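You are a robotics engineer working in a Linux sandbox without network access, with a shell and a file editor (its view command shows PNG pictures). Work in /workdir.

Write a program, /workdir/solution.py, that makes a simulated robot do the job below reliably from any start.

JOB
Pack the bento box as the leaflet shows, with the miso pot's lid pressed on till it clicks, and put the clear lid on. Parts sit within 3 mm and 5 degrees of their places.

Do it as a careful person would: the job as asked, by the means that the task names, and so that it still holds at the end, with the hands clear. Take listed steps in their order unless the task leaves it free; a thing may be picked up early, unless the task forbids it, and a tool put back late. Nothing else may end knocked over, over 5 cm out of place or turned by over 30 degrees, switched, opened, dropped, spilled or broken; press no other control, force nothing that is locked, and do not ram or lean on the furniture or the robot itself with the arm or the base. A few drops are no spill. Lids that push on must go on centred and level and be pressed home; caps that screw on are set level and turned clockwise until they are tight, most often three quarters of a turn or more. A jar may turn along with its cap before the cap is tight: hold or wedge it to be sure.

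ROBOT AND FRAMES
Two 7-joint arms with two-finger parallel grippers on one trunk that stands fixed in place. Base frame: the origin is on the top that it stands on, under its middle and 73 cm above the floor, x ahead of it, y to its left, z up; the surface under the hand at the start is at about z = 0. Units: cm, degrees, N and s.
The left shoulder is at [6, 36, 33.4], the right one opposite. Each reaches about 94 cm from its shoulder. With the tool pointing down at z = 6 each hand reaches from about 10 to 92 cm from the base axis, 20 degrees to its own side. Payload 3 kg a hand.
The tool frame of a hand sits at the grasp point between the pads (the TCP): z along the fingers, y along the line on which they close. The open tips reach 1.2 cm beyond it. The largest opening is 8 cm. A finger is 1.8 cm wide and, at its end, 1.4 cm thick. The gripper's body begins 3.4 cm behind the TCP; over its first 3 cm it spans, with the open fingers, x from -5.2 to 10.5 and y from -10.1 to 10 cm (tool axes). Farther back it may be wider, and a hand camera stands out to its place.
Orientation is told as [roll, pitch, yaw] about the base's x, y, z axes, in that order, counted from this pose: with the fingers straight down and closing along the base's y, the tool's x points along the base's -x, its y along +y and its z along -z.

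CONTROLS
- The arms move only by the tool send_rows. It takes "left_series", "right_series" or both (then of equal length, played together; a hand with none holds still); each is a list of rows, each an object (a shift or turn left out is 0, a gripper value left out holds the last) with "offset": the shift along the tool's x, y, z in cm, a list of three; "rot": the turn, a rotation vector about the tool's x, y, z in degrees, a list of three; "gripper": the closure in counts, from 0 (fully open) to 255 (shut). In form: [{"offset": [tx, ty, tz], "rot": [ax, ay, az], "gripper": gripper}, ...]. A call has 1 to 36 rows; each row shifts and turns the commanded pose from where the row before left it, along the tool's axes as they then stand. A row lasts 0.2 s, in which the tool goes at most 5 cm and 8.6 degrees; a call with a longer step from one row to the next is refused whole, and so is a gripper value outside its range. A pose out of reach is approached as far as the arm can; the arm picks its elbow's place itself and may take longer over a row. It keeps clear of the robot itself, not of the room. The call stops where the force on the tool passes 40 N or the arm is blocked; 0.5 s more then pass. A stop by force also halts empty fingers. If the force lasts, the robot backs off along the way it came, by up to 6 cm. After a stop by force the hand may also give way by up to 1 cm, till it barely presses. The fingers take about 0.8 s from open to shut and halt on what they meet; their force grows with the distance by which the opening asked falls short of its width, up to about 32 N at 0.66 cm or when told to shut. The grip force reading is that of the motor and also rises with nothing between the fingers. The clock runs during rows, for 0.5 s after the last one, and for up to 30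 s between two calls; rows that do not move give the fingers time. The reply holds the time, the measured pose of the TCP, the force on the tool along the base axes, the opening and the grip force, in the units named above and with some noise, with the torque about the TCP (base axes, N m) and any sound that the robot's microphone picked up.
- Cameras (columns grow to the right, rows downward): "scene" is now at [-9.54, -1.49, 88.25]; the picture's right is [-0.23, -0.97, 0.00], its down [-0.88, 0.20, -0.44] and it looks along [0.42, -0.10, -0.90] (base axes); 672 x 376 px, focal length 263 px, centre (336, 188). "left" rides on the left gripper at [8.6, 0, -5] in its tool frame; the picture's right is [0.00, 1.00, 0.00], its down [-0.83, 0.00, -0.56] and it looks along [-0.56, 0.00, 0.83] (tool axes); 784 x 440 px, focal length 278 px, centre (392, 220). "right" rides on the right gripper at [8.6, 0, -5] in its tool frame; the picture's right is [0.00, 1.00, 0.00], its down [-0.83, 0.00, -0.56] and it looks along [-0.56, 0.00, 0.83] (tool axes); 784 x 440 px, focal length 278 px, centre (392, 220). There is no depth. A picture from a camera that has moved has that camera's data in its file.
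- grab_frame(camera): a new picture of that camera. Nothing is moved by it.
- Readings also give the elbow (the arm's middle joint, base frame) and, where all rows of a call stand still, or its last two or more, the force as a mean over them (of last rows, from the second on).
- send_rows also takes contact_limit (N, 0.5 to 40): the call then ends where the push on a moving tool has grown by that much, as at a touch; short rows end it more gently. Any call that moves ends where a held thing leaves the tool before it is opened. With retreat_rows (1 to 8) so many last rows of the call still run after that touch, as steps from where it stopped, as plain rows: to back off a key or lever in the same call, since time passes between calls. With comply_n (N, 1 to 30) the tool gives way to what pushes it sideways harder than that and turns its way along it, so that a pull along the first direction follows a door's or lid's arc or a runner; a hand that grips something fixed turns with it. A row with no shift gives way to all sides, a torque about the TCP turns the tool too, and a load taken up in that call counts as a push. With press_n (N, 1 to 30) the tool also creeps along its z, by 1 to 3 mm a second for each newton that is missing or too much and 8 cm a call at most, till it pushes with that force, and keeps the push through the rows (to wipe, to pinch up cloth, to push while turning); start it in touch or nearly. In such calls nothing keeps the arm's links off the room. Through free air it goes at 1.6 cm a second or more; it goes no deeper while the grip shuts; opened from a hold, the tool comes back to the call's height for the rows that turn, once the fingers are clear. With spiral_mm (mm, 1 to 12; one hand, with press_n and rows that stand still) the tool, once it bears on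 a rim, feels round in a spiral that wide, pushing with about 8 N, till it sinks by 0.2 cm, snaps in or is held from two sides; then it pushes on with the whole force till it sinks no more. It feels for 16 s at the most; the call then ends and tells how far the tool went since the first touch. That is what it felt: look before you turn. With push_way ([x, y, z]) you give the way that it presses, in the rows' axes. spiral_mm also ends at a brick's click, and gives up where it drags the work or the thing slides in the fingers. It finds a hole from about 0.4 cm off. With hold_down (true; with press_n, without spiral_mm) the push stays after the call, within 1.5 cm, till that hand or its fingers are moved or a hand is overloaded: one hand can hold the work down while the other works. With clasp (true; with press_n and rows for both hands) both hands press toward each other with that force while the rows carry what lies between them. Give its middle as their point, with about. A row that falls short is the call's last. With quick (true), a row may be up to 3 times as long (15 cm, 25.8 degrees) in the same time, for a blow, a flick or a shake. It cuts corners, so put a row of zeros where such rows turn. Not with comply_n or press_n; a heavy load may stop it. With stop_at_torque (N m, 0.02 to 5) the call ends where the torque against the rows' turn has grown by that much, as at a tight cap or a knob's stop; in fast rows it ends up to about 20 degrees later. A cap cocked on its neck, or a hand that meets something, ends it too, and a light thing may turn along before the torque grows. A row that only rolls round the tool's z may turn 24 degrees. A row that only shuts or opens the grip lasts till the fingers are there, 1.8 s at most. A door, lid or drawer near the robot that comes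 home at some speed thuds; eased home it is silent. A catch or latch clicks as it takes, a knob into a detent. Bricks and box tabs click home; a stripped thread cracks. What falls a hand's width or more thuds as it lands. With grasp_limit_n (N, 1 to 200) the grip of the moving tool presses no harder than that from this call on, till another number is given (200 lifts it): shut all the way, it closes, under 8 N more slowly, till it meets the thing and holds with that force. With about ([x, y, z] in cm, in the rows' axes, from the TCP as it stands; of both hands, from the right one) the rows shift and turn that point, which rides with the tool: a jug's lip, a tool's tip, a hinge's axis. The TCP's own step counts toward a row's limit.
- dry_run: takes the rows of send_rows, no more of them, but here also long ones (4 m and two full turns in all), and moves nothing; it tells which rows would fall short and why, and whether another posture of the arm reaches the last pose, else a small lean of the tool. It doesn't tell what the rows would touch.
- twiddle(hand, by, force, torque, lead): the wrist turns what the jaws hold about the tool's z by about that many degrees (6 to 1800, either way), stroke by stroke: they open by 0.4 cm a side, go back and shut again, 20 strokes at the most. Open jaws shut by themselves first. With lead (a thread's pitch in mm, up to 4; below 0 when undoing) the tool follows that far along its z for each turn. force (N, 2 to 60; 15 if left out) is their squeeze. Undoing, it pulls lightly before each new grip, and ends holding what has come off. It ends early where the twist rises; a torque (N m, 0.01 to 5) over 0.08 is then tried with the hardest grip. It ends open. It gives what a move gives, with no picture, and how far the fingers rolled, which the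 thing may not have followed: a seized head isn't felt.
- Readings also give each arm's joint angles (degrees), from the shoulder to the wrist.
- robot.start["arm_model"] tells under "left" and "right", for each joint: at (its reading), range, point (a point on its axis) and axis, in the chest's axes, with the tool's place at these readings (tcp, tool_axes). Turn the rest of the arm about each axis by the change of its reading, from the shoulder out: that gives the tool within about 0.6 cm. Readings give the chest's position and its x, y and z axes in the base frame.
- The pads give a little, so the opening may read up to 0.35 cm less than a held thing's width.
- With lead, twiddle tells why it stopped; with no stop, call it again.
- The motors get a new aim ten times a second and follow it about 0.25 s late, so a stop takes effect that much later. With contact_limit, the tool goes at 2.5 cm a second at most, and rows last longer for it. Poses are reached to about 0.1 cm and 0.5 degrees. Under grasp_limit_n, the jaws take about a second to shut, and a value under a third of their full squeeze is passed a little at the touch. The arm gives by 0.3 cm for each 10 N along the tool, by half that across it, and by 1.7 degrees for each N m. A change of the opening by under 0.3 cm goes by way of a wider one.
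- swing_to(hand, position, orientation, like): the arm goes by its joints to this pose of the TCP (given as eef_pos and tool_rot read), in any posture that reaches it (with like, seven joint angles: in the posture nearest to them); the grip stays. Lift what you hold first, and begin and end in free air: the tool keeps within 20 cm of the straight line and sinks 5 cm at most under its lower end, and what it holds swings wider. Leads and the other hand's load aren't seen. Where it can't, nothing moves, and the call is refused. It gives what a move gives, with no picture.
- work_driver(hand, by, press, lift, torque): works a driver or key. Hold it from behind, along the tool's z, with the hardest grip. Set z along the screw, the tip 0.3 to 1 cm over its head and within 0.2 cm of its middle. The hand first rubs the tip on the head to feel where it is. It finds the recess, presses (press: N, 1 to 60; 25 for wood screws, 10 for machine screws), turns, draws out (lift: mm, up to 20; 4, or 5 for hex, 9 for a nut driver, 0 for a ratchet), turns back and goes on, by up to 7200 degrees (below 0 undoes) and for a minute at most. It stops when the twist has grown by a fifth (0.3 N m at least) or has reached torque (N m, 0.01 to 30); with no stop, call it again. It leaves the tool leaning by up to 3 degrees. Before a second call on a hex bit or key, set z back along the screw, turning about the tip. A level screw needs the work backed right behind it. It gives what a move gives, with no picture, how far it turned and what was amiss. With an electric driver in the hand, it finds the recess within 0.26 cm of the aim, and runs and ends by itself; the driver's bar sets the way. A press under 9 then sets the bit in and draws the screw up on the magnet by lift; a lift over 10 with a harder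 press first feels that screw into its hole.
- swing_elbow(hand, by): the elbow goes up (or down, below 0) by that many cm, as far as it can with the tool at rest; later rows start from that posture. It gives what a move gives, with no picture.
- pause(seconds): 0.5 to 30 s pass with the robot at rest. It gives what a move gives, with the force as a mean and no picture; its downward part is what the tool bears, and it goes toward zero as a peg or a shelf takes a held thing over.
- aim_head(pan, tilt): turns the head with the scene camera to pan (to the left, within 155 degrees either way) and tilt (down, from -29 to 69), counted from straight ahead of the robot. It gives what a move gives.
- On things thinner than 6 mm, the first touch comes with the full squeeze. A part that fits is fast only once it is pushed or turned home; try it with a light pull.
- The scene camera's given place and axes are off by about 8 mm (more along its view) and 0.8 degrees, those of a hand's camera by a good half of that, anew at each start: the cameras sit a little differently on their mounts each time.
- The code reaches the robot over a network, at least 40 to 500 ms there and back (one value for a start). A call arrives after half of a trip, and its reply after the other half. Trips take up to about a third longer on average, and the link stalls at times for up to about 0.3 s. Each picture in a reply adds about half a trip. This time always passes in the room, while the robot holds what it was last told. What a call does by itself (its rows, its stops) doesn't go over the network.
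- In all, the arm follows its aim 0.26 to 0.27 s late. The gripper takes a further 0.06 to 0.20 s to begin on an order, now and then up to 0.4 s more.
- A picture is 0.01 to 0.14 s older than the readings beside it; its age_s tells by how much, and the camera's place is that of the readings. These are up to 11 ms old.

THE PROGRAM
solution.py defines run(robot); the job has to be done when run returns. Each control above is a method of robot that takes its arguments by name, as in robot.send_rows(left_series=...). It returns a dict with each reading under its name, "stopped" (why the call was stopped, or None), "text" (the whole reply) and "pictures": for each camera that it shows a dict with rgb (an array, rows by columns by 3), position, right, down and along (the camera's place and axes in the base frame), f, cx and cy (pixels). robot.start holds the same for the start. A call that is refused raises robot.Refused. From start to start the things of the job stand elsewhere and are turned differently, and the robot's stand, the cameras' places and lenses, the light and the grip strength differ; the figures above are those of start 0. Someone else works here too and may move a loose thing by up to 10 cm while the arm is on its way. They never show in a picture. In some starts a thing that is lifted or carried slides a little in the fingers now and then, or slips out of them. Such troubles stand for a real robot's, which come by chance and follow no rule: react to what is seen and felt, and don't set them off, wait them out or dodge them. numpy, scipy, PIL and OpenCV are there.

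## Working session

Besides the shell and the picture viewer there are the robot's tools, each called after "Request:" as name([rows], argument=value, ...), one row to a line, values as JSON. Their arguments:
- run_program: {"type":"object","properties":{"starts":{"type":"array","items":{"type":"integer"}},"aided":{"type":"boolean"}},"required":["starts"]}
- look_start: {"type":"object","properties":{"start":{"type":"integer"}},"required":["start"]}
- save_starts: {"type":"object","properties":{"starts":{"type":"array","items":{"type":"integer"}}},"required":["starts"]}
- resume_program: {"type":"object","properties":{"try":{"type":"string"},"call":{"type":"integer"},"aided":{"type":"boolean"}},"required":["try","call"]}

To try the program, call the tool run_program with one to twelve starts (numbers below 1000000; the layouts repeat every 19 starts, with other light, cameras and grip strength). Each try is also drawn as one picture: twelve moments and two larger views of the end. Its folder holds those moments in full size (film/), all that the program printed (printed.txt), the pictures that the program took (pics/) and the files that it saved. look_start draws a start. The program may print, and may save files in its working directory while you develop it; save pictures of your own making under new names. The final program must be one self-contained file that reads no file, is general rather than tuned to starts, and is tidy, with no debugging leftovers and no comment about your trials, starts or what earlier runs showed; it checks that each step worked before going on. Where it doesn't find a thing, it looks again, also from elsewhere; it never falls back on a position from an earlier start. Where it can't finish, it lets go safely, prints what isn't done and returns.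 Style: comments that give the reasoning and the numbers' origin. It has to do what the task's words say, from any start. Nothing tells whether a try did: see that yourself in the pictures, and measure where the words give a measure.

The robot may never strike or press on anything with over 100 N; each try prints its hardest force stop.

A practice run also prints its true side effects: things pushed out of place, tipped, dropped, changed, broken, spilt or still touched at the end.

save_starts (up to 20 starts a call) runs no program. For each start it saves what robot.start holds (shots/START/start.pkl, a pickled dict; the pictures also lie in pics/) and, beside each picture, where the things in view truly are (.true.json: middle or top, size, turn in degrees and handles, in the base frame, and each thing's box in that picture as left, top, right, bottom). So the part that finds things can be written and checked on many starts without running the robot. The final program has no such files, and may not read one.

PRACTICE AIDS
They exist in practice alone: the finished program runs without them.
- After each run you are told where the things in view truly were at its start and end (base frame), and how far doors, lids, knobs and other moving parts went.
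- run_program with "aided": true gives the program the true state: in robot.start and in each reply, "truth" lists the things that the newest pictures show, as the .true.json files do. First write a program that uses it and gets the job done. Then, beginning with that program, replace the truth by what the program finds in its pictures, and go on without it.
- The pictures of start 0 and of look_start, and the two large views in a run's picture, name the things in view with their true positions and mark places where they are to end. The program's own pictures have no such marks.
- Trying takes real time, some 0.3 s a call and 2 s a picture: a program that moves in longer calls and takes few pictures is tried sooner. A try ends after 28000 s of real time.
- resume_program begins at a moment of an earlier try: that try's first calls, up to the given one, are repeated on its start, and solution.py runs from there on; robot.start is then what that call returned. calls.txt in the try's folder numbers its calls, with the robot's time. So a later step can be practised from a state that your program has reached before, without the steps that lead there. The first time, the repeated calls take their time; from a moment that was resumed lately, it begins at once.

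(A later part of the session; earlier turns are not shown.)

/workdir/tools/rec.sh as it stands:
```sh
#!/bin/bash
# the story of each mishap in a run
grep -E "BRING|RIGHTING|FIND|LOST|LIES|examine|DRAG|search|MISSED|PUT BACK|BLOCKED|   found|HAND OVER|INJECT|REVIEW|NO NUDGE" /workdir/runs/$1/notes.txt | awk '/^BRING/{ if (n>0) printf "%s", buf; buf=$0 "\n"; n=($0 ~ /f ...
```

Request:
run_program(starts=[21,29,32,34,35,36,37,38], aided=true)

```text
start 21: the program ran to its end; ended at 609 s after 327 calls; force stops 0; side effects: bb short is still touched; picture: runs/042_start21/film.png
truly, at the start (base frame, cm): bento box middle [31.4, -4.9, 2.4], turned -87.0 degrees; long divider middle [46.1, -37.3, 2.9], turned -102.0 degrees; short divider middle [42.6, -36.6, 2.9], turned -102.0 degrees; rice roll middle [31.3, 28.4, 2.3], turned -88.0 degrees; rice roll middle [31.5, 21.9, 2.3], turned -88.0 degrees; rice roll middle [31.7, 15.4, 2.3], turned -88.0 degrees; omelette slice middle [23.3, 21.7, 2.0], turned -88.0 degrees; omelette slice middle [23.5, 15.2, 2.0], turned -88.0 degrees; sushi roll middle [16.0, 21.4, 2.1], turned -88.0 degrees; sushi roll middle [16.2, 14.9, 2.1], turned -88.0 degrees; cherry tomato middle [15.8, 28.1, 2.1], turned -88.0 degrees; meatball middle [23.1, 28.4, 2.2], turned -88.0 degrees; green side cup middle [48.5, 7.6, 1.0], turned -66.0 degrees; orange side cup middle [49.9, -2.5, 1.0], turned -88.0 degrees; miso pot middle [45.9, -8.7, 1.3], turned -104.0 degrees; bento lid middle [27.7, -34.2, 1.7], turned -90.0 degrees
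truly, at the end (base frame, cm): bento box middle [31.5, -4.7, 2.4], turned -88.0 degrees; long divider middle [31.5, -4.7, 2.4], turned -88.0 degrees; short divider middle [34.2, 0.1, 21.8], turned -180.0 degrees; rice roll middle [31.3, 28.4, 2.3], turned -88.0 degrees; rice roll middle [31.5, 21.9, 2.3], turned -88.0 degrees; rice roll middle [31.7, 15.4, 2.3], turned -88.0 degrees; omelette slice middle [23.3, 21.7, 2.0], turned -88.0 degrees; omelette slice middle [23.5, 15.2, 2.0], turned -88.0 degrees; sushi roll middle [16.0, 21.4, 2.1], turned -88.0 degrees; sushi roll middle [16.2, 14.9, 2.1], turned -88.0 degrees; cherry tomato middle [15.8, 28.1, 2.1], turned -88.0 degrees; meatball middle [23.1, 28.4, 2.2], turned -88.0 degrees; green side cup middle [48.5, 7.6, 1.0], turned -66.0 degrees; orange side cup middle [49.9, -2.5, 1.0], turned -88.0 degrees; miso pot middle [43.5, 10.5, 1.3], turned -102.0 degrees; bento lid middle [27.7, -34.2, 1.7], turned -90.0 degrees
Stopped: the right arm does not get out of the way

start 29: the program ran to its end; ended at 1219 s after 845 calls; force stops 0; side effects: none; picture: runs/042_start29/film.png
truly, at the start (base frame, cm): bento box middle [29.0, 5.7, 2.4], turned -82.0 degrees; long divider middle [45.5, -22.6, 2.9], turned -84.0 degrees; short divider middle [42.0, -23.0, 2.9], turned -84.0 degrees; rice roll middle [35.6, 42.3, 2.3], turned -84.0 degrees; rice roll middle [36.2, 35.8, 2.3], turned -84.0 degrees; rice roll middle [36.9, 29.3, 2.3], turned -84.0 degrees; omelette slice middle [28.1, 34.9, 2.0], turned -84.0 degrees; omelette slice middle [28.8, 28.5, 2.0], turned -84.0 degrees; sushi roll middle [20.8, 34.2, 2.1], turned -84.0 degrees; sushi roll middle [21.5, 27.7, 2.1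], turned -84.0 degrees; meatball middle [27.4, 41.6, 2.2], turned -84.0 degrees; green side cup middle [46.4, 19.3, 1.0], turned -107.0 degrees; orange side cup middle [46.2, 10.1, 1.0], turned -85.0 degrees; miso pot middle [44.3, 2.8, 1.3], turned -92.0 degrees; bento lid middle [23.2, -26.7, 1.7], turned -96.0 degrees; pot lid middle [46.8, -3.1, 0.6], turned 120.0 degrees
truly, at the end (base frame, cm): bento box middle [29.2, 5.9, 2.4], turned -82.0 degrees; long divider middle [29.2, 5.8, 2.4], turned -82.0 degrees; short divider middle [29.2, 5.8, 2.4], turned -172.0 degrees; rice roll middle [33.0, 8.3, 2.0], turned -88.0 degrees; rice roll middle [31.6, 12.3, 2.0], turned -82.0 degrees; rice roll middle [32.2, 16.4, 2.0], turned -77.0 degrees; omelette slice middle [24.3, 9.0, 1.7], turned -82.0 degrees; omelette slice middle [23.7, 13.5, 1.7], turned -83.0 degrees; sushi roll middle [35.5, 13.6, 2.0], turned 8.0 degrees; sushi roll middle [25.2, 2.9, 1.8], turned -83.0 degrees; cherry tomato middle [34.0, 3.2, 2.2], turned -122.0 degrees; meatball middle [34.7, -2.3, 2.2], turned -57.0 degrees; green side cup middle [34.1, 3.2, 1.5], turned -145.0 degrees; orange side cup middle [34.7, -2.2, 1.5], turned -77.0 degrees; miso pot middle [44.3, 2.8, 1.3], turned -92.0 degrees; bento lid middle [23.2, -26.7, 1.7], turned -96.0 degrees
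Stopped: the rice roll could not be packed

start 32: the program ran to its end; ended at 1260 s after 786 calls; force stops 0; side effects: none; picture: runs/042_start32/film.png
truly, at the start (base frame, cm): bento box middle [25.7, -4.0, 2.4], turned -82.0 degrees; long divider middle [49.1, -33.5, 2.9], turned -90.0 degrees; short divider middle [45.5, -33.5, 2.9], turned -90.0 degrees; rice roll middle [34.1, 32.0, 2.3], turned -99.0 degrees; rice roll middle [33.1, 25.5, 2.3], turned -99.0 degrees; rice roll middle [32.0, 19.1, 2.3], turned -99.0 degrees; omelette slice middle [25.0, 26.8, 2.0], turned -99.0 degrees; omelette slice middle [23.9, 20.4, 2.0], turned -99.0 degrees; sushi roll middle [17.8, 28.0, 2.1], turned -99.0 degrees; sushi roll middle [16.7, 21.5, 2.1], turned -99.0 degrees; cherry tomato middle [18.8, 34.6, 2.1], turned -99.0 degrees; meatball middle [26.0, 33.4, 2.2], turned -99.0 degrees; green side cup middle [46.0, 11.9, 1.0], turned -84.0 degrees; orange side cup middle [48.6, -0.6, 1.0], turned -90.0 degrees; miso pot middle [41.9, -7.7, 1.3], turned -74.0 degrees; bento lid middle [27.1, -35.5, 1.7], turned -120.0 degrees
truly, at the end (base frame, cm): bento box middle [25.5, -4.4, 2.4], turned -81.0 degrees; long divider middle [25.5, -4.3, 2.4], turned -81.0 degrees; short divider middle [25.5, -4.4, 2.4], turned -171.0 degrees; rice roll middle [29.6, -1.4, 2.0], turned -81.0 degrees; rice roll middle [28.9, 2.2, 2.0], turned -81.0 degrees; rice roll middle [28.3, 6.4, 2.0], turned -80.0 degrees; omelette slice middle [20.5, -1.4, 1.7], turned -81.0 degrees; omelette slice middle [19.8, 3.1, 1.7], turned -81.0 degrees; sushi roll middle [22.0, -11.0, 1.8], turned -82.0 degrees; sushi roll middle [21.4, -7.5, 1.8], turned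 -81.0 degrees; cherry tomato middle [30.3, -6.8, 2.3], turned -141.0 degrees; meatball middle [31.2, -12.2, 2.3], turned -135.0 degrees; green side cup middle [30.4, -6.9, 1.5], turned -90.0 degrees; orange side cup middle [31.3, -12.3, 1.5], turned -6.0 degrees; miso pot middle [22.4, -14.7, 1.8], turned -80.0 degrees; bento lid middle [25.5, -4.5, 5.5], turned -81.0 degrees

start 34: the program ran to its end; ended at 1921 s after 1148 calls; force stops 0; side effects: none; picture: runs/042_start34/film.png
truly, at the start (base frame, cm): bento box middle [31.4, -0.4, 2.4], turned -92.0 degrees; long divider middle [49.6, -38.5, 2.9], turned -84.0 degrees; short divider middle [46.0, -38.8, 2.9], turned -84.0 degrees; rice roll middle [42.3, 32.0, 2.3], turned -89.0 degrees; rice roll middle [42.4, 25.5, 2.3], turned -89.0 degrees; rice roll middle [42.5, 19.0, 2.3], turned -89.0 degrees; omelette slice middle [34.2, 25.4, 2.0], turned -89.0 degrees; omelette slice middle [34.3, 18.9, 2.0], turned -89.0 degrees; sushi roll middle [26.9, 25.3, 2.1], turned -89.0 degrees; sushi roll middle [27.0, 18.8, 2.1], turned -89.0 degrees; cherry tomato middle [26.8, 32.0, 2.1], turned -89.0 degrees; meatball middle [34.1, 32.1, 2.2], turned -89.0 degrees; green side cup middle [47.6, 7.7, 1.0], turned -76.0 degrees; orange side cup middle [47.3, -2.2, 1.0], turned -61.0 degrees; miso pot middle [48.0, -10.7, 1.3], turned -86.0 degrees; bento lid middle [30.0, -37.1, 1.7], turned -88.0 degrees
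truly, at the end (base frame, cm): bento box middle [31.0, -0.6, 2.4], turned -93.0 degrees; long divider middle [31.0, -0.7, 2.4], turned -93.0 degrees; short divider middle [31.0, -0.7, 2.4], turned -3.0 degrees; rice roll middle [36.0, 8.8, 2.2], turned -93.0 degrees; rice roll middle [35.5, 1.6, 2.0], turned -93.0 degrees; rice roll middle [35.8, 5.1, 2.0], turned -93.0 degrees; omelette slice middle [26.7, 3.3, 1.7], turned -93.0 degrees; omelette slice middle [27.0, 7.9, 1.7], turned -93.0 degrees; sushi roll middle [26.3, -6.4, 1.8], turned -94.0 degrees; sushi roll middle [26.4, -2.9, 1.8], turned -93.0 degrees; cherry tomato middle [35.3, -4.4, 2.3], turned -108.0 degrees; meatball middle [35.0, -9.6, 2.3], turned -92.0 degrees; green side cup middle [35.3, -4.1, 1.5], turned -18.0 degrees; orange side cup middle [34.9, -9.6, 1.5], turned -4.0 degrees; miso pot middle [26.1, -10.1, 1.8], turned -29.0 degrees; bento lid middle [31.0, -0.7, 5.5], turned -93.0 degrees

start 35: the program ran to its end; ended at 935 s after 653 calls; force stops 0; side effects: none; picture: runs/042_start35/film.png
truly, at the start (base frame, cm): bento box middle [30.0, -3.3, 2.4], turned -85.0 degrees; long divider middle [49.6, -36.5, 2.9], turned -92.0 degrees; short divider middle [46.0, -36.4, 2.9], turned -92.0 degrees; rice roll middle [39.1, 27.8, 2.3], turned -125.0 degrees; rice roll middle [35.4, 22.5, 2.3], turned -125.0 degrees; rice roll middle [31.7, 17.2, 2.3], turned -125.0 degrees; omelette slice middle [28.6, 27.2, 2.0], turned -125.0 degrees; omelette slice middle [24.9, 21.8, 2.0], turned -125.0 degrees; sushi roll middle [22.6, 31.3, 2.1], turned -125.0 degrees; sushi roll middle [18.9, 26.0, 2.1], turned -125.0 degrees; cherry tomato middle [26.5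, 36.8, 2.1], turned -125.0 degrees; meatball middle [32.5, 32.7, 2.2], turned -125.0 degrees; green side cup middle [46.5, 6.9, 1.0], turned -81.0 degrees; orange side cup middle [45.2, -0.7, 1.0], turned -91.0 degrees; miso pot middle [46.4, -10.3, 1.3], turned -82.0 degrees; bento lid middle [29.5, -31.9, 1.7], turned -98.0 degrees
truly, at the end (base frame, cm): bento box middle [29.9, -3.2, 2.4], turned -84.0 degrees; long divider middle [29.8, -3.2, 2.4], turned -84.0 degrees; short divider middle [29.8, -3.1, 2.4], turned 6.0 degrees; rice roll middle [34.1, -0.3, 2.0], turned 57.0 degrees; rice roll middle [33.7, 3.3, 2.0], turned -84.0 degrees; rice roll middle [33.4, 6.8, 2.0], turned -84.0 degrees; omelette slice middle [25.0, 0.1, 1.7], turned -85.0 degrees; omelette slice middle [24.7, 4.7, 1.7], turned -85.0 degrees; sushi roll middle [22.6, 31.3, 2.1], turned -125.0 degrees; sushi roll middle [18.9, 26.0, 2.1], turned -125.0 degrees; cherry tomato middle [26.3, 36.7, 2.1], turned -131.0 degrees; meatball middle [35.3, -11.4, 2.3], turned -119.0 degrees; green side cup middle [34.8, -6.0, 1.5], turned 3.0 degrees; orange side cup middle [35.2, -11.4, 1.5], turned -17.0 degrees; miso pot middle [46.4, -10.3, 1.3], turned -82.0 degrees; bento lid middle [29.5, -31.9, 1.7], turned -98.0 degrees
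Stopped: the box is not to be found

start 36: the program ran to its end; ended at 2548 s after 1415 calls; force stops 0; side effects: none; picture: runs/042_start36/film.png
truly, at the start (base frame, cm): bento box middle [30.6, -14.2, 2.4], turned -92.0 degrees; long divider middle [52.1, -47.1, 2.9], turned -120.0 degrees; short divider middle [48.9, -45.3, 2.9], turned -120.0 degrees; rice roll middle [32.5, 20.5, 2.3], turned -103.0 degrees; rice roll middle [31.0, 14.1, 2.3], turned -103.0 degrees; rice roll middle [29.6, 7.8, 2.3], turned -103.0 degrees; omelette slice middle [23.0, 16.0, 2.0], turned -103.0 degrees; omelette slice middle [21.6, 9.6, 2.0], turned -103.0 degrees; sushi roll middle [15.9, 17.6, 2.1], turned -103.0 degrees; sushi roll middle [14.5, 11.3, 2.1], turned -103.0 degrees; cherry tomato middle [17.4, 24.1, 2.1], turned -103.0 degrees; meatball middle [24.5, 22.5, 2.2], turned -103.0 degrees; green side cup middle [45.2, -2.9, 1.0], turned -93.0 degrees; orange side cup middle [45.3, -10.8, 1.0], turned -103.0 degrees; miso pot middle [43.7, -19.8, 1.3], turned -66.0 degrees; bento lid middle [30.2, -44.9, 1.7], turned -90.0 degrees
truly, at the end (base frame, cm): bento box middle [30.1, -14.7, 2.4], turned -91.0 degrees; long divider middle [30.1, -14.6, 2.4], turned -91.0 degrees; short divider middle [30.1, -14.7, 2.4], turned -1.0 degrees; rice roll middle [34.7, -12.4, 2.0], turned -92.0 degrees; rice roll middle [34.8, -8.8, 2.0], turned -91.0 degrees; rice roll middle [34.9, -5.0, 2.0], turned -91.0 degrees; omelette slice middle [25.9, -6.3, 1.7], turned -91.0 degrees; omelette slice middle [25.8, -11.0, 1.7], turned -90.0 degrees; sushi roll middle [25.6, -17.0, 1.8], turned -90.0 degrees; sushi roll middle [25.6, -20.8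, 1.8], turned -91.0 degrees; cherry tomato middle [34.7, -17.9, 2.2], turned -148.0 degrees; meatball middle [34.5, -23.6, 2.3], turned -104.0 degrees; green side cup middle [34.7, -18.0, 1.5], turned -45.0 degrees; orange side cup middle [34.5, -23.5, 1.5], turned -28.0 degrees; miso pot middle [25.6, -24.2, 1.8], turned -6.0 degrees; bento lid middle [30.2, -14.7, 5.5], turned -91.0 degrees

start 37: the program ran to its end; ended at 288 s after 128 calls; force stops 0; side effects: none; picture: runs/042_start37/film.png
truly, at the start (base frame, cm): bento box middle [28.2, -4.8, 2.4], turned -86.0 degrees; long divider middle [48.8, -37.4, 2.9], turned -96.0 degrees; short divider middle [45.2, -37.0, 2.9], turned -96.0 degrees; rice roll middle [33.3, 28.0, 2.3], turned -98.0 degrees; rice roll middle [32.4, 21.6, 2.3], turned -98.0 degrees; rice roll middle [31.4, 15.2, 2.3], turned -98.0 degrees; omelette slice middle [24.2, 22.8, 2.0], turned -98.0 degrees; omelette slice middle [23.3, 16.3, 2.0], turned -98.0 degrees; sushi roll middle [17.0, 23.8, 2.1], turned -98.0 degrees; sushi roll middle [16.1, 17.4, 2.1], turned -98.0 degrees; cherry tomato middle [18.0, 30.5, 2.1], turned -98.0 degrees; meatball middle [25.2, 29.4, 2.2], turned -98.0 degrees; green side cup middle [44.6, 9.4, 1.0], turned -69.0 degrees; orange side cup middle [47.4, -3.3, 1.0], turned -85.0 degrees; miso pot middle [49.1, -10.6, 1.3], turned -73.0 degrees; bento lid middle [29.7, -34.1, 1.7], turned -85.0 degrees
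truly, at the end (base frame, cm): bento box middle [28.2, -4.8, 2.4], turned -86.0 degrees; long divider middle [33.7, -8.5, 5.0], turned -88.0 degrees; short divider middle [45.1, -37.0, 2.9], turned -96.0 degrees; rice roll middle [33.3, 28.0, 2.3], turned -98.0 degrees; rice roll middle [32.4, 21.6, 2.3], turned -98.0 degrees; rice roll middle [31.4, 15.2, 2.3], turned -98.0 degrees; omelette slice middle [24.2, 22.8, 2.0], turned -98.0 degrees; omelette slice middle [23.3, 16.3, 2.0], turned -98.0 degrees; sushi roll middle [17.0, 23.8, 2.1], turned -98.0 degrees; sushi roll middle [16.1, 17.4, 2.1], turned -98.0 degrees; cherry tomato middle [18.0, 30.5, 2.1], turned -98.0 degrees; meatball middle [25.2, 29.4, 2.2], turned -98.0 degrees; green side cup middle [44.6, 9.4, 1.0], turned -69.0 degrees; orange side cup middle [47.4, -3.3, 1.0], turned -85.0 degrees; miso pot middle [49.1, -10.6, 1.3], turned -73.0 degrees; bento lid middle [29.7, -34.1, 1.7], turned -85.0 degrees
Stopped: not found: short divider

start 38: the program ran to its end; ended at 1276 s after 780 calls; force stops 0; side effects: none; picture: runs/042_start38/film.png
truly, at the start (base frame, cm): bento box middle [30.8, -8.9, 2.4], turned -89.0 degrees; long divider middle [47.5, -44.8, 2.9], turned -118.0 degrees; short divider middle [44.4, -43.1, 2.9], turned -118.0 degrees; rice roll middle [29.2, 25.2, 2.3], turned -84.0 degrees; rice roll middle [29.9, 18.7, 2.3], turned -84.0 degrees; rice roll middle [30.7, 12.2, 2.3], turned -84.0 degrees; omelette slice middle [21.8, 17.8, 2.0], turned -84.0 degrees; omelette slice middle [22.5, 11.3, 2.0], turned -84.0 degrees; sushi roll middle [14.5, 17.0, 2.1], turned -84.0 degrees; sushi roll middle [15.3, 10.5, 2.1], turned -84.0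 degrees; cherry tomato middle [13.8, 23.6, 2.1], turned -84.0 degrees; meatball middle [21.0, 24.4, 2.2], turned -84.0 degrees; green side cup middle [41.4, 9.4, 1.0], turned -74.0 degrees; orange side cup middle [44.4, -5.3, 1.0], turned -86.0 degrees; miso pot middle [41.4, -25.3, 1.3], turned -78.0 degrees; bento lid middle [23.9, -36.9, 1.7], turned -93.0 degrees
truly, at the end (base frame, cm): bento box middle [30.6, -9.3, 2.4], turned -89.0 degrees; long divider middle [30.6, -9.3, 2.4], turned -89.0 degrees; short divider middle [30.6, -9.3, 2.4], turned -179.0 degrees; rice roll middle [35.0, -6.7, 2.0], turned -89.0 degrees; rice roll middle [35.0, -3.0, 2.0], turned -89.0 degrees; rice roll middle [35.0, 0.5, 2.0], turned -89.0 degrees; omelette slice middle [26.1, -5.6, 1.7], turned -89.0 degrees; omelette slice middle [25.9, -0.9, 1.7], turned -89.0 degrees; sushi roll middle [26.4, -15.4, 1.8], turned -90.0 degrees; sushi roll middle [26.2, -11.7, 1.8], turned -87.0 degrees; cherry tomato middle [35.1, -12.4, 2.2], turned -94.0 degrees; meatball middle [35.2, -18.0, 2.3], turned -45.0 degrees; green side cup middle [35.1, -12.5, 1.5], turned -12.0 degrees; orange side cup middle [35.2, -17.9, 1.5], turned -144.0 degrees; miso pot middle [26.2, -19.0, 1.8], turned -77.0 degrees; bento lid middle [30.6, -9.2, 5.5], turned -89.0 degrees
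```

```bash
cd /workdir; for s in 21 37; do echo "=== $s"; tools/rec.sh 042_start$s 170 | tail -22; done; tail -12 runs/042_start21/trace.txt | cut -c1-330
```

```text
=== 21
REVIEW
RIGHTING pot lid right [ 42.94 -20.61 1.5 165. 0. 0. ] 4.50 put [ 16.5 -4.5 1.5 167.46 -0. 0. ] end tilt 0
 MISSED [-0.02 -0.07 0.21 -0.1 -0.2 0. ] 4.45
 FIND pot lid
 found [ 42.95 -20.67 0. -90. ] 0.62443274
 FIND short divider
 examine short divider 0.95 [ 44.1 -25.24 0.73] [53.18 0. 68.63] tilt 69 true [44.1, -25.3, 0.8] yaw 53 tilt 72
 LIES [ 42.68 -24.18 0.04 53.18 0. 68.63] tilt 69
 DRAG short divider [ 44.1 -25.24 0.73] [ 44.1 -25.24 2.81 92.43 0. 0. ] [1.1 1.91]
 FIND short divider
 examine short divider 0.89 [ 45.24 -23.41 0.7 ] [53.3 3.31 86.66] tilt 87 true [45.2, -23.5, 0.7] yaw 53 tilt 88
 LIES [ 43.71 -22.28 0.59 53.3 3.31 86.66] tilt 87
RIGHTING pot lid right [ 42.88 -20.54 1.5 135. 0. 0. ] 4.50 put [42. 15. 1.5 92.43 -0. 0. ] end tilt 0
 FIND short divider
 examine short divider 0.89 [ 45.23 -23.47 0.72] [53.38 3.23 87.82] tilt 88 true [45.2, -23.5, 0.7] yaw 53 tilt 88
 LIES [ 43.71 -22.34 0.64 53.38 3.23 87.82] tilt 88
 DRAG short divider [ 45.23 -23.47 0.72] [ 45.23 -23.47 2.29 92.35 0. 0. ] [0.38 2.17]
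 FIND short divider
 examine short divider 0.85 [ 45.5 -21.98 0.15] [-126.85 0.24 -88.13] tilt 88 true [45.5, -22.1, 0.2] yaw 53 tilt 90
 LIES [ 43.98 -20.84 0.09 -126.85 0.24 -88.13] tilt 88
BRING short divider [ 43.98 -20.84 0.09 -126.85 0.24 -88.13] right [ 41.27 -27.56 1.17 53.15 -0.24 -1.87] 4.80 put [ 41. -0.74 22.74 180. 0. -45. ] rescue
 HAND OVER [-0.05 0.09 0. -0.1 -0.2 -0.5 ] 0.33 [-0.23 0.02 0.12] [ 0.05 0.02 -0. 0.1 0. -0. ]
=== 37
BRING long divider [ 48.81 -37.46 1. -96.18] right [ 48.81 -37.46 4.3 83.82 0. 0. ] 1.80 put [28.2 -4.78 3.8 93.67 0. 0. ]
 INJECT long divider [ 34.24 -10.17 9.52 91.6 -0.1 0.2 ]
 LOST [30.11 -6.47 9.36 92.8 0. 0. ] 1.37
 FIND long divider
 examine long divider 0.32 [ 35.39 -16.02 0.46] [-86.82 1.21 94.68] tilt 95 true [33.7, -8.5, 5.0] yaw -88 tilt 13
 search 0.20 [20.18 9.02 2.15] true [33.7, -8.5, 5.0] yaw -88 tilt 13
 search 0.49 [20.94 -3.63 1.69] true [33.7, -8.5, 5.0] yaw -88 tilt 13
 examine long divider 0.17 [ 35.69 -20.77 2. ] [-85. -4.17 80.11] tilt 80 true [33.7, -8.5, 5.0] yaw -88 tilt 13
 search 0.30 [ 36.07 -21.88 3.36] true [33.7, -8.5, 5.0] yaw -88 tilt 13
 search 0.69 [ 35.43 -13.31 3.61] true [33.7, -8.5, 5.0] yaw -88 tilt 13
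 examine long divider 0.34 [33.59 -8.44 5.15] [-88.27 -11.86 -2.61] tilt 12 true [33.7, -8.5, 5.0] yaw -88 tilt 13
 search 0.25 [ 22.37 -16.75 0.63] true [33.7, -8.5, 5.0] yaw -88 tilt 13
 search 0.42 [34.5 9.08 1.57] true [33.7, -8.5, 5.0] yaw -88 tilt 13
 examine long divider 0.40 [ 35.33 -15.76 0.89] [91.6 3.19 93.08] tilt 93 true [33.7, -8.5, 5.0] yaw -88 tilt 13
 examine long divider 0.30 [ 33.54 -10.05 3.71] [-88.67 -5.73 -2.5 ] tilt 6 true [33.7, -8.5, 5.0] yaw -88 tilt 13
 search 0.12 [ 35.02 -21.17 0.46] true [33.7, -8.5, 5.0] yaw -88 tilt 13
 search 0.46 [36.04 -9.82 1.81] true [33.7, -8.5, 5.0] yaw -88 tilt 13
 examine long divider 0.15 [ 35.12 -21.19 0.11] [-90.99 -0.02 88.39] tilt 88 true [33.7, -8.5, 5.0] yaw -88 tilt 13
 search 0.35 [33.04 16.27 2.12] true [33.7, -8.5, 5.0] yaw -88 tilt 13
 search 0.33 [ 33.16 -11.98 3.27] true [33.7, -8.5, 5.0] yaw -88 tilt 13
316 t591 send_ l rescue/hand_over/trim n1 at [ 34.1   1.2  22.8   0.1  -0.3 -45.2] e [ 0.18 -0.09  0.14  0.2   0.09 -0.6 ] o2.39 F [-0.5  0.5 -0.2] J [ 61 -13 -12 155  88  25 -31] hardest press of base, trunk or arm so far: 58 N
317 t592 send_ l rescue/hand_over/trim n1 at [ 34.1   1.   23.    0.1   0.2 -44.6] e [ 0.18 -0.18  0.26  0.2   0.39 -0.13] o2.39 F [-0.2 -0.8  0.2] J [ 60 -13 -11 155  87  25 -29] hardest press of base, trunk or arm so far: 58 N
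318 t593 send_ l rescue/hand_over/trim n1 at [ 34.    1.2  22.9   0.2  -0.3 -45.2] e [ 0.13 -0.07  0.21  0.3   0.02 -0.47] o2.39 F [ 0.1  0.  -0.6] J [ 61 -13 -11 155  88  25 -31] hardest press of base, trunk or arm so far: 58 N
319 t594 send_ l rescue/hand_over/shut n1 at [ 34.    1.2  22.9   0.   -0.2 -45.5] e [ 0.13 -0.07  0.23  0.1   0.12 -0.77] o0.33 F [-0.2 -0.3 -1.3] J [ 60 -13 -12 155  89  26 -32] hardest press of base, trunk or arm so far: 58 N
320 t595 send_ r rescue/hand_over/open_to n1 at [ 41.   -0.7  22.7 179.9   0.  -45. ] e [ 0.12 -0.05  0.14  0.22  0.   -0.  ] o5.28 F [-0.5  0.2  0.2] J [ 123  -41  -91  154  -12    4 -144] hardest press of base, trunk or arm so far: 58 N
321 t596 send_ r bring/rescue/hand_over n6 at [ 41.   -6.4  28.3 179.9   0.  -45. ] e [ 0.07 -0.12  0.05  0.22  0.   -0.  ] o5.28 F [ 0.2 -0.9  0.2] J [ 100  -46  -73  158  -13   17 -144] hardest press of base, trunk or arm so far: 58 N
322 t597 send_ r hand_over/park/rise n1 at [ 40.9  -6.3  28.8 179.9   0.  -45. ] e [ 0.06  0.04 -2.45  0.22  0.   -0.  ] o5.28 F [ 0.8 -0.6  1. ] J [  99  -47  -72  157  -13   18 -144] the right forearm leant on something, up to 24 N | hardest press of base, trunk or arm so far: 58 N | stopped in row 1 (right hand): the arm was 
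323 t598 send_ r hand_over/park/travel n36 at [ 40.9  -6.3  28.9 179.9   0.  -45. ] e [ -9.13  30.7  -29.12 179.9    0.   -45.  ] o5.28 F [0.4 0.1 0. ] J [  99  -47  -72  157  -13   18 -144] the right forearm leant on something, up to 23 N | hardest press of base, trunk or arm so far: 58 N | stopped in row 2 (right hand): the ar
324 t599 send_ r park/swing/rise n1 at [  40.8   -6.2   29.1 -179.9    0.   -44.9] e [-0.1   0.11 -2.79  0.2   0.    0.1 ] o5.28 F [ 0.7 -0.1  0.2] J [  99  -47  -72  157  -13   18 -144] the right forearm leant on something, up to 30 N | hardest press of base, trunk or arm so far: 58 N | stopped in row 1 (right hand): the arm wa
325 t600 swing r hand_over/park/swing n0 at [ 41.3  -6.6  29.5 178.7  -0.5 -44.4] e [ 0.5  -0.39  0.39 -1.4  -0.5   0.5 ] o5.28 F [-0.3  0.1  0.4] J [  98  -46  -71  157  -13   19 -142] the right forearm leant on something, up to 19 N | hardest press of base, trunk or arm so far: 58 N | stopped (right hand): the arm was blocked
326 t601 send_ r withdraw/park/rise n1 at [ 41.1  -6.4  30.  179.   -0.5 -44.4] e [-0.16  0.21 -2.5   0.3   0.    0.  ] o5.28 F [-0.8 -0.6  0. ] J [  97  -46  -70  156  -13   20 -142] the right forearm leant on something, up to 33 N | hardest press of base, trunk or arm so far: 58 N | stopped in row 1 (right hand): the arm was b
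327 t609 send_ r withdraw/park/travel n36 at [ 50.  -37.   58.    0.1  -0.1   0.2] e [ 0.02  0.    0.04  0.1  -0.1   0.2 ] o5.28 F [-0.2  0.1 -0.4] J [ 11 -18  -9 101  -3  97   1] the right forearm leant on something, up to 12 N | hardest press of base, trunk or arm so far: 58 N
```

```bash
cd /workdir && for s in 29 35; do echo "=== $s"; tools/rec.sh 042_start$s 150 | grep -v "examine" | tail -42; done
```

```text
=== 29
 FIND rice roll
 found [ 31.56 12.34 0.5 -82.29] 1 err [-0.04 0.04 0. -0.29]
 FIND rice roll
 found [ 31.55 12.32 0.5 -82.82] 1 err [-0.05 0.02 0. -0.82]
 FIND rice roll
 found [ 31.56 12.34 0.5 -82.76] 1 err [-0.04 0.04 0. -0.76]
 FIND rice roll
 found [ 31.58 12.32 0.5 -82.29] 1 err [-0.02 0.02 0. -0.29]
 FIND rice roll
 found [ 31.57 12.34 0.5 -82.03] 1 err [-0.03 0.04 0. -0.03]
 FIND rice roll
 found [ 31.56 12.32 0.5 -82.27] 1 err [-0.04 0.02 0. -0.27]
 FIND rice roll
 found [ 31.55 12.34 0.5 -82.4 ] 1 err [-0.05 0.04 0. -0.4 ]
 FIND rice roll
 found [ 31.55 12.34 0.5 -82.7 ] 1 err [-0.05 0.04 0. -0.7 ]
 FIND rice roll
 found [ 31.58 12.32 0.5 -82.24] 1 err [-0.02 0.02 0. -0.24]
 FIND rice roll
 found [ 31.55 12.31 0.5 -82.26] 1 err [-0.05 0.01 0. -0.26]
 FIND rice roll
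 found [ 31.58 12.33 0.5 -82.42] 1 err [-0.02 0.03 0. -0.42]
 FIND rice roll
 found [ 31.56 12.33 0.5 -82.58] 1 err [-0.04 0.03 0. -0.58]
 FIND rice roll
 found [ 31.55 12.36 0.5 -82.4 ] 1 err [-0.05 0.06 0. -0.4 ]
 FIND rice roll
 found [ 31.57 12.32 0.5 -82.13] 1 err [-0.03 0.02 0. -0.13]
 FIND rice roll
 found [ 31.57 12.34 0.5 -82.65] 1 err [-0.03 0.04 0. -0.65]
 FIND rice roll
 found [ 31.57 12.3 0.5 -82.57] 1 err [-0.03 -0. 0. -0.57]
 FIND rice roll
 found [ 31.55 12.35 0.5 -82.35] 1 err [-0.05 0.05 0. -0.35]
 FIND rice roll
 found [ 31.55 12.33 0.5 -82.4 ] 1 err [-0.05 0.03 0. -0.4 ]
 FIND rice roll
 found [ 31.56 12.36 0.5 -82.62] 1 err [-0.04 0.06 0. -0.62]
 FIND rice roll
 found [ 31.55 12.32 0.5 -82.39] 1 err [-0.05 0.02 0. -0.39]
 FIND rice roll
 found [ 31.59 12.33 0.5 -82.54] 1 err [-0.01 0.03 0. -0.54]
=== 35
BRING short divider [ 46.03 -36.4 1. -91.63] right [ 46.03 -36.4 4.3 88.37 0. 0. ] 1.80 put [29.92 -3.15 3.8 4.71 0. 0. ]
 INJECT short divider [ 45.71 -33.61 9.39 82. -0.1 0.1 ]
 LOST [ 44.94 -28.13 9.52 68.6 0.1 0. ] 1.30
 FIND short divider
 LIES [ 45.91 -33.5 2.33 -86.51 -0.25 -92.73] tilt 93
REVIEW
BRING short divider [ 45.91 -33.5 2.33 -86.51 -0.25 -92.73] left [ 47.42 -26.39 3.26 -86.51 -0.25 -2.73] 5.40 put [ 41. 0.74 22.74 -180. 0. 45. ] resc
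 HAND OVER [-0.02 -0.01 0.03 0.2 -0.3 -0.3 ] 0.34 [-0.36 1.38 1.03] [ 0.05 0.08 -0.01 -0.2 -0.1 -0.1 ]
BRING rice roll [ 39.1 27.85 0.8 -125.6 ] right [39.1 27.85 4.1 54.4 0. 0. ] 6.40 put [34.13 -0.47 3.8 94.62 0. 0. ]
 INJECT rice roll [ 38.23 23.65 10.56 60.1 -20.3 12.3 ]
 LOST [ 37.41 18.3 10.9 68. -27.3 16.6 ] 5.92
 FIND rice roll
 LIES [37.98 28.28 0.8 9.63] tilt 0
REVIEW
BRING meatball [ 32.55 32.72 0.8 -90. ] right [32.55 32.72 3.56 90. 0. 0. ] 4.50 put [ 35.02 -11.36 3.66 95.62 0. 0. ]
 INJECT meatball [34.68 -4.44 8.9 94.6 -0.4 -0.1 ]
 LOST [34.95 -9.88 8.86 95.6 -0.5 -0.1 ] 4.04
 FIND meatball
 LIES [35.17 -6.42 0.9 -0.01] tilt 0
RIGHTING meatball right [35.17 -6.42 3.95 44.99 0. 0. ] 4.50 put [43.5 -3. 3.05 50.62 -0. 0. ] end tilt 0
 MISSED [ 0.04 -0.04 1.55 -0.06 -0.2 0.3 ] 4.49
 FIND meatball
 LIES [35.01 -6.4 0.9 -0.04] tilt 0
RIGHTING meatball right [ 35.01 -6.4 3.95 134.96 0. 0. ] 4.50 put [ 43.5 -3. 3.05 140.64 -0. 0. ] end tilt 0
 LOST [ 35.18 -6.3 4.54 135. 0. 0. ] 1.94
 FIND meatball
 LIES [35.07 -6.2 0.9 -0.06] tilt 0
RIGHTING meatball right [ 35.07 -6.2 3.95 134.94 0. 0. ] 4.50 put [ 43.5 -3. 3.05 140.59 -0. 0. ] end tilt 0
 MISSED [-0.04 -0.06 0.1 -0.07 -0.2 0.1 ] 2.51
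 FIND meatball
 LIES [34.94 -6.22 0.9 0.02] tilt 0
RIGHTING meatball right [34.94 -6.22 3.95 90.02 0. 0. ] 4.50 put [43.5 -3. 3.05 50.67 -0. 0. ] end tilt 0
 MISSED [ 0.07 -0.01 2.08 -0.08 0. 0. ] 4.49
 FIND meatball
 LIES [34.95 -6.25 0.9 0.1 ] tilt 0
RIGHTING meatball right [35. -6.45 3.95 15.1 0. 0. ] 3.90 put [43.57 -3.19 3.05 20.69 -0. 0. ] end tilt 0
REVIEW
REVIEW
BRING cherry tomato [ 26.48 36.86 0.8 -90. ] right [ 26.48 36.86 3.15 210. 0. 0. ] 4.30 put [34.75 -6.01 3.25 95.78 0. 0. ]
 PUT BACK
```

```bash
cd /workdir && echo "=== 29"; grep -n "INJECT" runs/042_start29/notes.txt | tail -3; n=$(grep -n "INJECT" runs/042_start29/notes.txt | tail -1 | cut -d: -f1); tail -n +$n runs/042_start29/notes.txt | grep -vE "^   \[pic|   box|slot|rim" | sed -E 's/ +/ /g' | cut -c1-170 | head -50; echo "=== 35"; n=$(grep -n "BRING cherry" runs/042_start35/notes.txt | tail -1 | cut -d: -f1); tail -n +$n runs/042_start35/notes.txt | sed -E 's/ +/ /g' | cut -c1-220 | head -30; tail -32 runs/042_start35/trace.txt | head -20 | cut -c1-300
```

```text
=== 29
299:   INJECT sushi roll [ 33.93  11.32   9.71  97.7   39.6  -11.8 ]
 INJECT sushi roll [ 33.93 11.32 9.71 97.7 39.6 -11.8 ]
 LOST [ 30.51 6.46 9.78 97.8 44.5 -13.3 ] 4.07
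 FIND sushi roll
 see green side cup [ 34.08 3.31 0.5 -127.24] 0.83 err [-0.02 0.11 0. 0. ]
 see omelette slice [ 24.19 9.05 0.5 -82.1 ] 0.60 err [-0.01 0.15 0. -0.1 ]
 see sushi roll [ 25.1 2.97 0.5 -81.21] 1.00 err [-0. 0.07 0. 1.79]
 see rice roll [ 33.11 8.45 0.5 -89.12] 0.81 err [ 0.01 0.05 0. -0.12]
 see rice roll [ 32.72 12.71 0.5 -78.92] 0.67 err [0.02 0.11 0. 0.08]
 see cherry tomato [ 34.07 3.31 0.9 -126.83] 0.93 err [0.07 0.01 0. 0. ]
 examine sushi roll 0.77 [35.64 10.62 4.01] [-17.18 -14.31 -43.47] tilt 45 true [35.7, 10.7, 3.9] yaw -29 tilt 45
 see green side cup [ 34.05 3.24 0.5 -127.24] 0.87 err [-0.05 0.04 0. 0. ]
 see rice roll [ 32.13 16.18 0.5 -74.89] 0.51 err [-0.17 0.18 0. 7.11]
 see rice roll [ 33.04 8.35 0.5 -90.19] 0.86 err [-0.06 -0.05 0. -1.19]
 see rice roll [ 32.67 12.6 0.5 -78.2 ] 0.97 err [-0.03 -0. 0. 0.8 ]
 see cherry tomato [ 34.01 3.24 0.9 -126.83] 0.69 err [ 0.01 -0.06 0. 0. ]
 examine sushi roll 0.81 [35.71 10.62 3.95] [112.14 38.39 18.57] tilt 42 true [35.7, 10.7, 3.9] yaw -29 tilt 45
 LIES [ 35.61 9.76 2.98 112.14 38.39 18.57] tilt 42
 DRAG sushi roll [35.71 10.62 3.95] [35.71 10.62 7.07 98.13 0. 0. ] [ 0.38 -2.17]
 [ 0.32 -2.16 -2.34 -0.13 -0.3 -0.2 ]
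 FIND sushi roll
 see green side cup [ 33.98 3.11 0.5 -127.54] 0.82 err [-0.02 0.01 0. 0. ]
 see rice roll [ 32.09 16.12 0.5 -73.84] 0.54 err [-0.01 -0.08 0. 3.16]
 see rice roll [ 32.93 8.17 0.5 -89.14] 0.83 err [-0.07 0.07 0. -1.14]
 see rice roll [ 31.76 13.15 0.5 -76.94] 0.73 err [-0.04 0.05 0. 0.06]
 see cherry tomato [ 33.96 3.12 0.9 -127.13] 0.71 err [-0.04 0.02 0. 0. ]
 examine sushi roll 0.86 [35.44 11.18 2.93] [-166.5 -29.7 49.69] tilt 56 true [35.4, 11.2, 2.9] yaw -22 tilt 54
 LIES [ 35.27 10.12 2.2 -166.5 -29.7 49.69] tilt 56
RIGHTING rice roll right [ 32.28 16.17 4.1 106.16 0. 0. ] 5.45 put [40.7 21.03 3.54 97.82 -0. 0. ] end tilt 0
 see rice roll [ 32.13 16.05 0.5 -76.93] 0.70 err [ 0.03 -0.15 0. 0.07]
 MISSED [0.1 0.01 1.94 0.07 0.1 0.2 ] 5.50
 FIND rice roll
 found [ 32.14 16.3 0.5 -77.48] 1 err [-0.06 0. 0. -0.48]
 FIND sushi roll
 see rice roll [ 32.02 16.47 0.5 -70.11] 0.56 err [-0.18 0.17 0. 6.89]
 see rice roll [ 32.95 8.18 0.5 -89.44] 0.94 err [-0.05 -0.02 0. -1.44]
 see rice roll [ 31.79 13.16 0.5 -77.06] 0.85 err [-0.01 0.06 0. -0.06]
 examine sushi roll 0.85 [35.46 11.18 2.9 ] [-82.87 -57.08 -15.54] tilt 58 true [35.5, 11.2, 2.9] yaw -22 tilt 54
 LIES [ 35.24 10.1 2.22 -82.87 -57.08 -15.54] tilt 58
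 DRAG rice roll [31.79 13.16 2. ] [31.79 13.16 4.7 97.84 0. 0. ] [-1.69 -1.41]
 [-1.61 -1.29 0.02 0.06 -0.2 0.2 ]
 FIND rice roll
 found [ 30.7 12.16 0.5 -81.76] 0.83 err [ 0. -0.04 0. 0.24]
 FIND sushi roll
 see rice roll [ 31.66 16.54 0.5 -74.3 ] 0.58 err [-0.14 0.24 0. 2.7 ]
 see rice roll [ 32.7 8.15 0.5 -88.78] 0.95 err [-0.1 -0.05 0. -0.78]
 see rice roll [ 30.66 12.18 0.5 -81.67] 0.93 err [-0.04 -0.02 0. 0.33]
 examine sushi roll 0.80 [35.09 11.49 2.11] [ 3.46 59.21 -78.03] tilt 84 true [35.1, 11.5, 2.1] yaw -8 tilt 90
 LIES [ 34.93 10.2 1.98 3.46 59.21 -78.03] tilt 84
 DRAG rice roll [30.66 12.18 2. ] [30.66 12.18 4.7 98.33 0. 0. ] [2.07 0.75]
 [ 2.06 0.71 0.03 -0.13 0. 0.4 ]
=== 35
BRING cherry tomato [ 26.48 36.86 0.8 -90. ] right [ 26.48 36.86 3.15 210. 0. 0. ] 4.30 put [34.75 -6.01 3.25 95.78 0. 0. ]
 [pic 175 call 611 t 879 sight]
 see cherry tomato [ 26.51 36.86 0.8 -90. ] 0.95 err [0.01 0.06 0. 0. ]
 shut [-0.02 -0.03 0.01 0.2 -0.1 0.2 ] 2.71
 PUT BACK
 [pic 176 call 627 t 911 locate_box]
 box [0. 0. 0. 0.] 0.00 err [-0.09 -0. 0. -0.22]
 [pic 177 call 629 t 912 locate_box]
 box [0. 0. 0. 0.] 0.00 err [-0.09 -0. 0. -0.22]
 [pic 178 call 631 t 914 locate_box]
 box [0. 0. 0. 0.] 0.00 err [-0.09 -0. 0. -0.22]
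 [pic 179 call 633 t 915 find_box]
 [pic 180 call 635 t 917 find_box]
 [pic 181 call 637 t 918 find_box]
 [pic 182 call 639 t 920 find_box]
 [pic 183 call 641 t 921 find_box]
 [pic 184 call 643 t 923 find_box]
 [pic 185 call 645 t 925 find_box]
 [pic 186 call 647 t 926 find_box]
 [pic 187 call 649 t 928 find_box]
609 dry_run right bring/choose/can_follow every row is in reach
610 t879 send_ r sight/hover/travel n21 at [  26.7   36.8    7.8 -150.1    0.3   -0.3] e [ 0.22 -0.11  0.05 -0.1   0.3  -0.3 ] o4.32 F [ 0.3 -0.9 -0.5] J [  38   78   66   66  -69   73 -111] 
612 t880 send_ r take/close_on/feel_to n6 at [  26.5   36.9    5.1 -150.2   -0.1    0.2] e [ 0.17 -0.06  0.05 -0.3   0.2  -0.1 ] o4.32 F [0.1 0.3 1.2] J [  40   80   64   64  -69   72 -112] 
613 t882 send_ r take/close_on/feel_to n4 at [  26.5   36.8    3.2 -150.2   -0.1    0.2] e [ 0.13 -0.09  0.05 -0.5   0.1   0.1 ] o4.32 F [-1.   0.5 -1. ] J [  41   82   63   63  -69   70 -112] 
614 t884 send_ r take/close_on/shut n1 at [  26.5   36.8    3.2 -149.8   -0.1    0.2] e [ 0.15 -0.09  0.06 -0.1   0.1   0.1 ] o2.71 F [0.5 0.  0.7] J [  41   82   63   63  -69   70 -112] 
615 t887 send_ r carry/carry/lift n11 at [  26.5   36.9    8.1 -149.8   -0.1    0.2] e [ 0.17  0.02 -0.34 -0.1   0.1   0.1 ] o2.71 F [-0.4  0.3 -0.4] J [  40   77   64   65  -66   73 -112] 
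616 t894 send_ r carry/carry/travel n34 at [34.8 -6.   7.8 95.7 -0.3 -0.3] e [ 0.03 -0.01 -0.71 -0.08 -0.2  -0.3 ] o2.70 F [ 0.1 -0.3 -0.9] J [-34  40  70 147 -69  40  -3] 
617 t899 send_ r recover/put_back/travel n21 at [  27.4   36.7    9.6 -150.1   -0.2    0.3] e [ 0.86 -0.1   0.14 -0.3  -0.1   0.1 ] o2.73 F [ 0.3 -0.1 -0.8] J [  39   76   65   65  -66   75 -113] 
618 t901 send_ r recover/put_back/feel_to n8 at [  26.5   36.9    6.1 -149.6   -0.1   -0.2] e [-0.    0.06 -0.02  0.2   0.   -0.4 ] o2.73 F [-0.4 -0.5  0.1] J [  40   80   65   65  -69   72 -112] 
619 t902 send_ r recover/put_back/trim n1 at [  26.5   36.9    6.2 -149.6   -0.3    0.3] e [ 0.01  0.11 -0.02  0.33 -0.2  -0.16] o2.73 F [ 0.4 -0.2 -0.3] J [  40   80   65   64  -68   73 -112] 
620 t903 send_ r recover/put_back/trim n1 at [  26.6   36.8    6.2 -150.1   -0.3    0.3] e [ 0.09  0.05  0.03 -0.04 -0.33 -0.1 ] o2.73 F [0.9 0.  0.3] J [  40   80   65   64  -68   73 -112] 
621 t904 send_ r recover/put_back/trim n1 at [  26.5   36.9    6.2 -149.8    0.     0.1] e [ 0.04  0.15  0.04  0.07 -0.16 -0.23] o2.73 F [ 1.5  0.7 -0.3] J [  40   79   64   64  -69   72 -112] 
622 t904 send_ r recover/put_back/trim n1 at [  26.5   36.8    6.2 -149.8    0.     0.1] e [ 0.04  0.07  0.06  0.07 -0.09 -0.3 ] o2.73 F [-0.2 -1.4  0.1] J [  40   79   64   65  -69   72 -112] 
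623 t907 send_ r recover/put_back/feel_to n7 at [  26.5   36.8    3.3 -149.8    0.     0.1] e [ 0.03  0.07  0.2   0.07  0.01 -0.4 ] o2.73 F [ 0.2 -0.2 -0.4] J [  41   82   63   63  -69   70 -112] stopped in row 7 (right hand): the force on the tool changed by as much as was asked; the commanded pose
624 t908 send_ r put_back/release/open_to n1 at [  26.4   36.8    3.3 -149.8    0.     0.1] e [-0.1  0.   0.   0.   0.   0. ] o3.53 F [0.  0.2 0. ] J [  41   82   63   63  -69   70 -112] 
625 t909 send_ r put_back/release/rise n4 at [  26.4   36.8    7.8 -149.8    0.     0.2] e [-0.08 -0.02 -0.74  0.    0.    0.1 ] o3.53 F [ 0.  -0.1 -0.2] J [  39   77   64   66  -67   73 -112] 
626 t911 send_ r look_down_on/look_from/travel n15 at [  26.4   36.8    7.8 -149.8    0.     0.1] e [  0.87  40.02  -9.21  30.2  -34.2    0.1 ] o8.01 F [ 0.7 -0.7 -0.4] J [  40   77   64   66  -67   73 -112] 
628 t912 send_ r look_down_on/look_from/travel n15 at [  26.4   36.8    7.8 -149.8    0.     0.1] e [  0.87  40.02 -18.21  30.2  -34.2    0.1 ] o8.01 F [-0.1 -0.6 -0.8] J [  40   77   64   66  -67   73 -112] 
630 t914 send_ r look_down_on/look_from/travel n15 at [  26.4   36.8    7.8 -149.8    0.     0.1] e [  0.87  40.02 -11.21  30.2  -34.2    0.1 ] o8.01 F [-0.6  1.  -0.4] J [  40   77   64   66  -67   73 -112] 
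632 t915 send_ r find_box/look_from/travel n36 at [  26.4   36.8    7.8 -149.8    0.     0.1] e [ -15.9    41.82  -23.21 -149.8   -34.2     0.1 ] o8.01 F [ 0.2  0.6 -0.4] J [  40   77   64   66  -67   73 -112] 
```

```bash
cd /workdir && grep -n "leant\|hardest" runs/042_start21/trace.txt | head -3 | cut -c1-420; sed -n 303,313p runs/042_start21/trace.txt | cut -c1-250; grep -l "leant" runs/04[012]*/trace.txt
```

```text
195:273 t508 send_ r look_round/look_from/travel n6 at [ 44.4 -31.7  26.   92.5   6.3   0.5] e [-1.25  1.14 -0.22  0.1   1.3   0.5 ] o8.02 F [ 0.9 -0.6 -0.1] J [ 68 -39 -57 150 -43  64 -51] the right forearm leant on something, up to 60 N | hardest press of base, trunk or arm so far: 58 N | stopped in row 6 (right hand): the arm was blocked (forearm on something outside)
196:275 t510 send_ r look_round/look_from/travel n6 at [ 58.4 -16.7  24.   92.3  24.2   0.3] e [-0.09  0.18  0.11 -0.1   0.2   0.3 ] o8.02 F [ 0.3  0.6 -0.4] J [ 82  25 -60 116  -2  61 -69] the right forearm leant on something, up to 9 N | hardest press of base, trunk or arm so far: 58 N
197:277 t515 send_ r lift_elbow/swing/rise n1 at [ 58.3 -16.8  27.   92.3  24.    0. ] e [-0.15  0.05  0.15 -0.1   0.    0.  ] o8.02 F [1.  0.  0.1] J [ 85  22 -63 114  -4  64 -68] hardest press of base, trunk or arm so far: 58 N
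runs/041_start29/trace.txt
runs/042_start21/trace.txt
runs/042_start29/trace.txt
```

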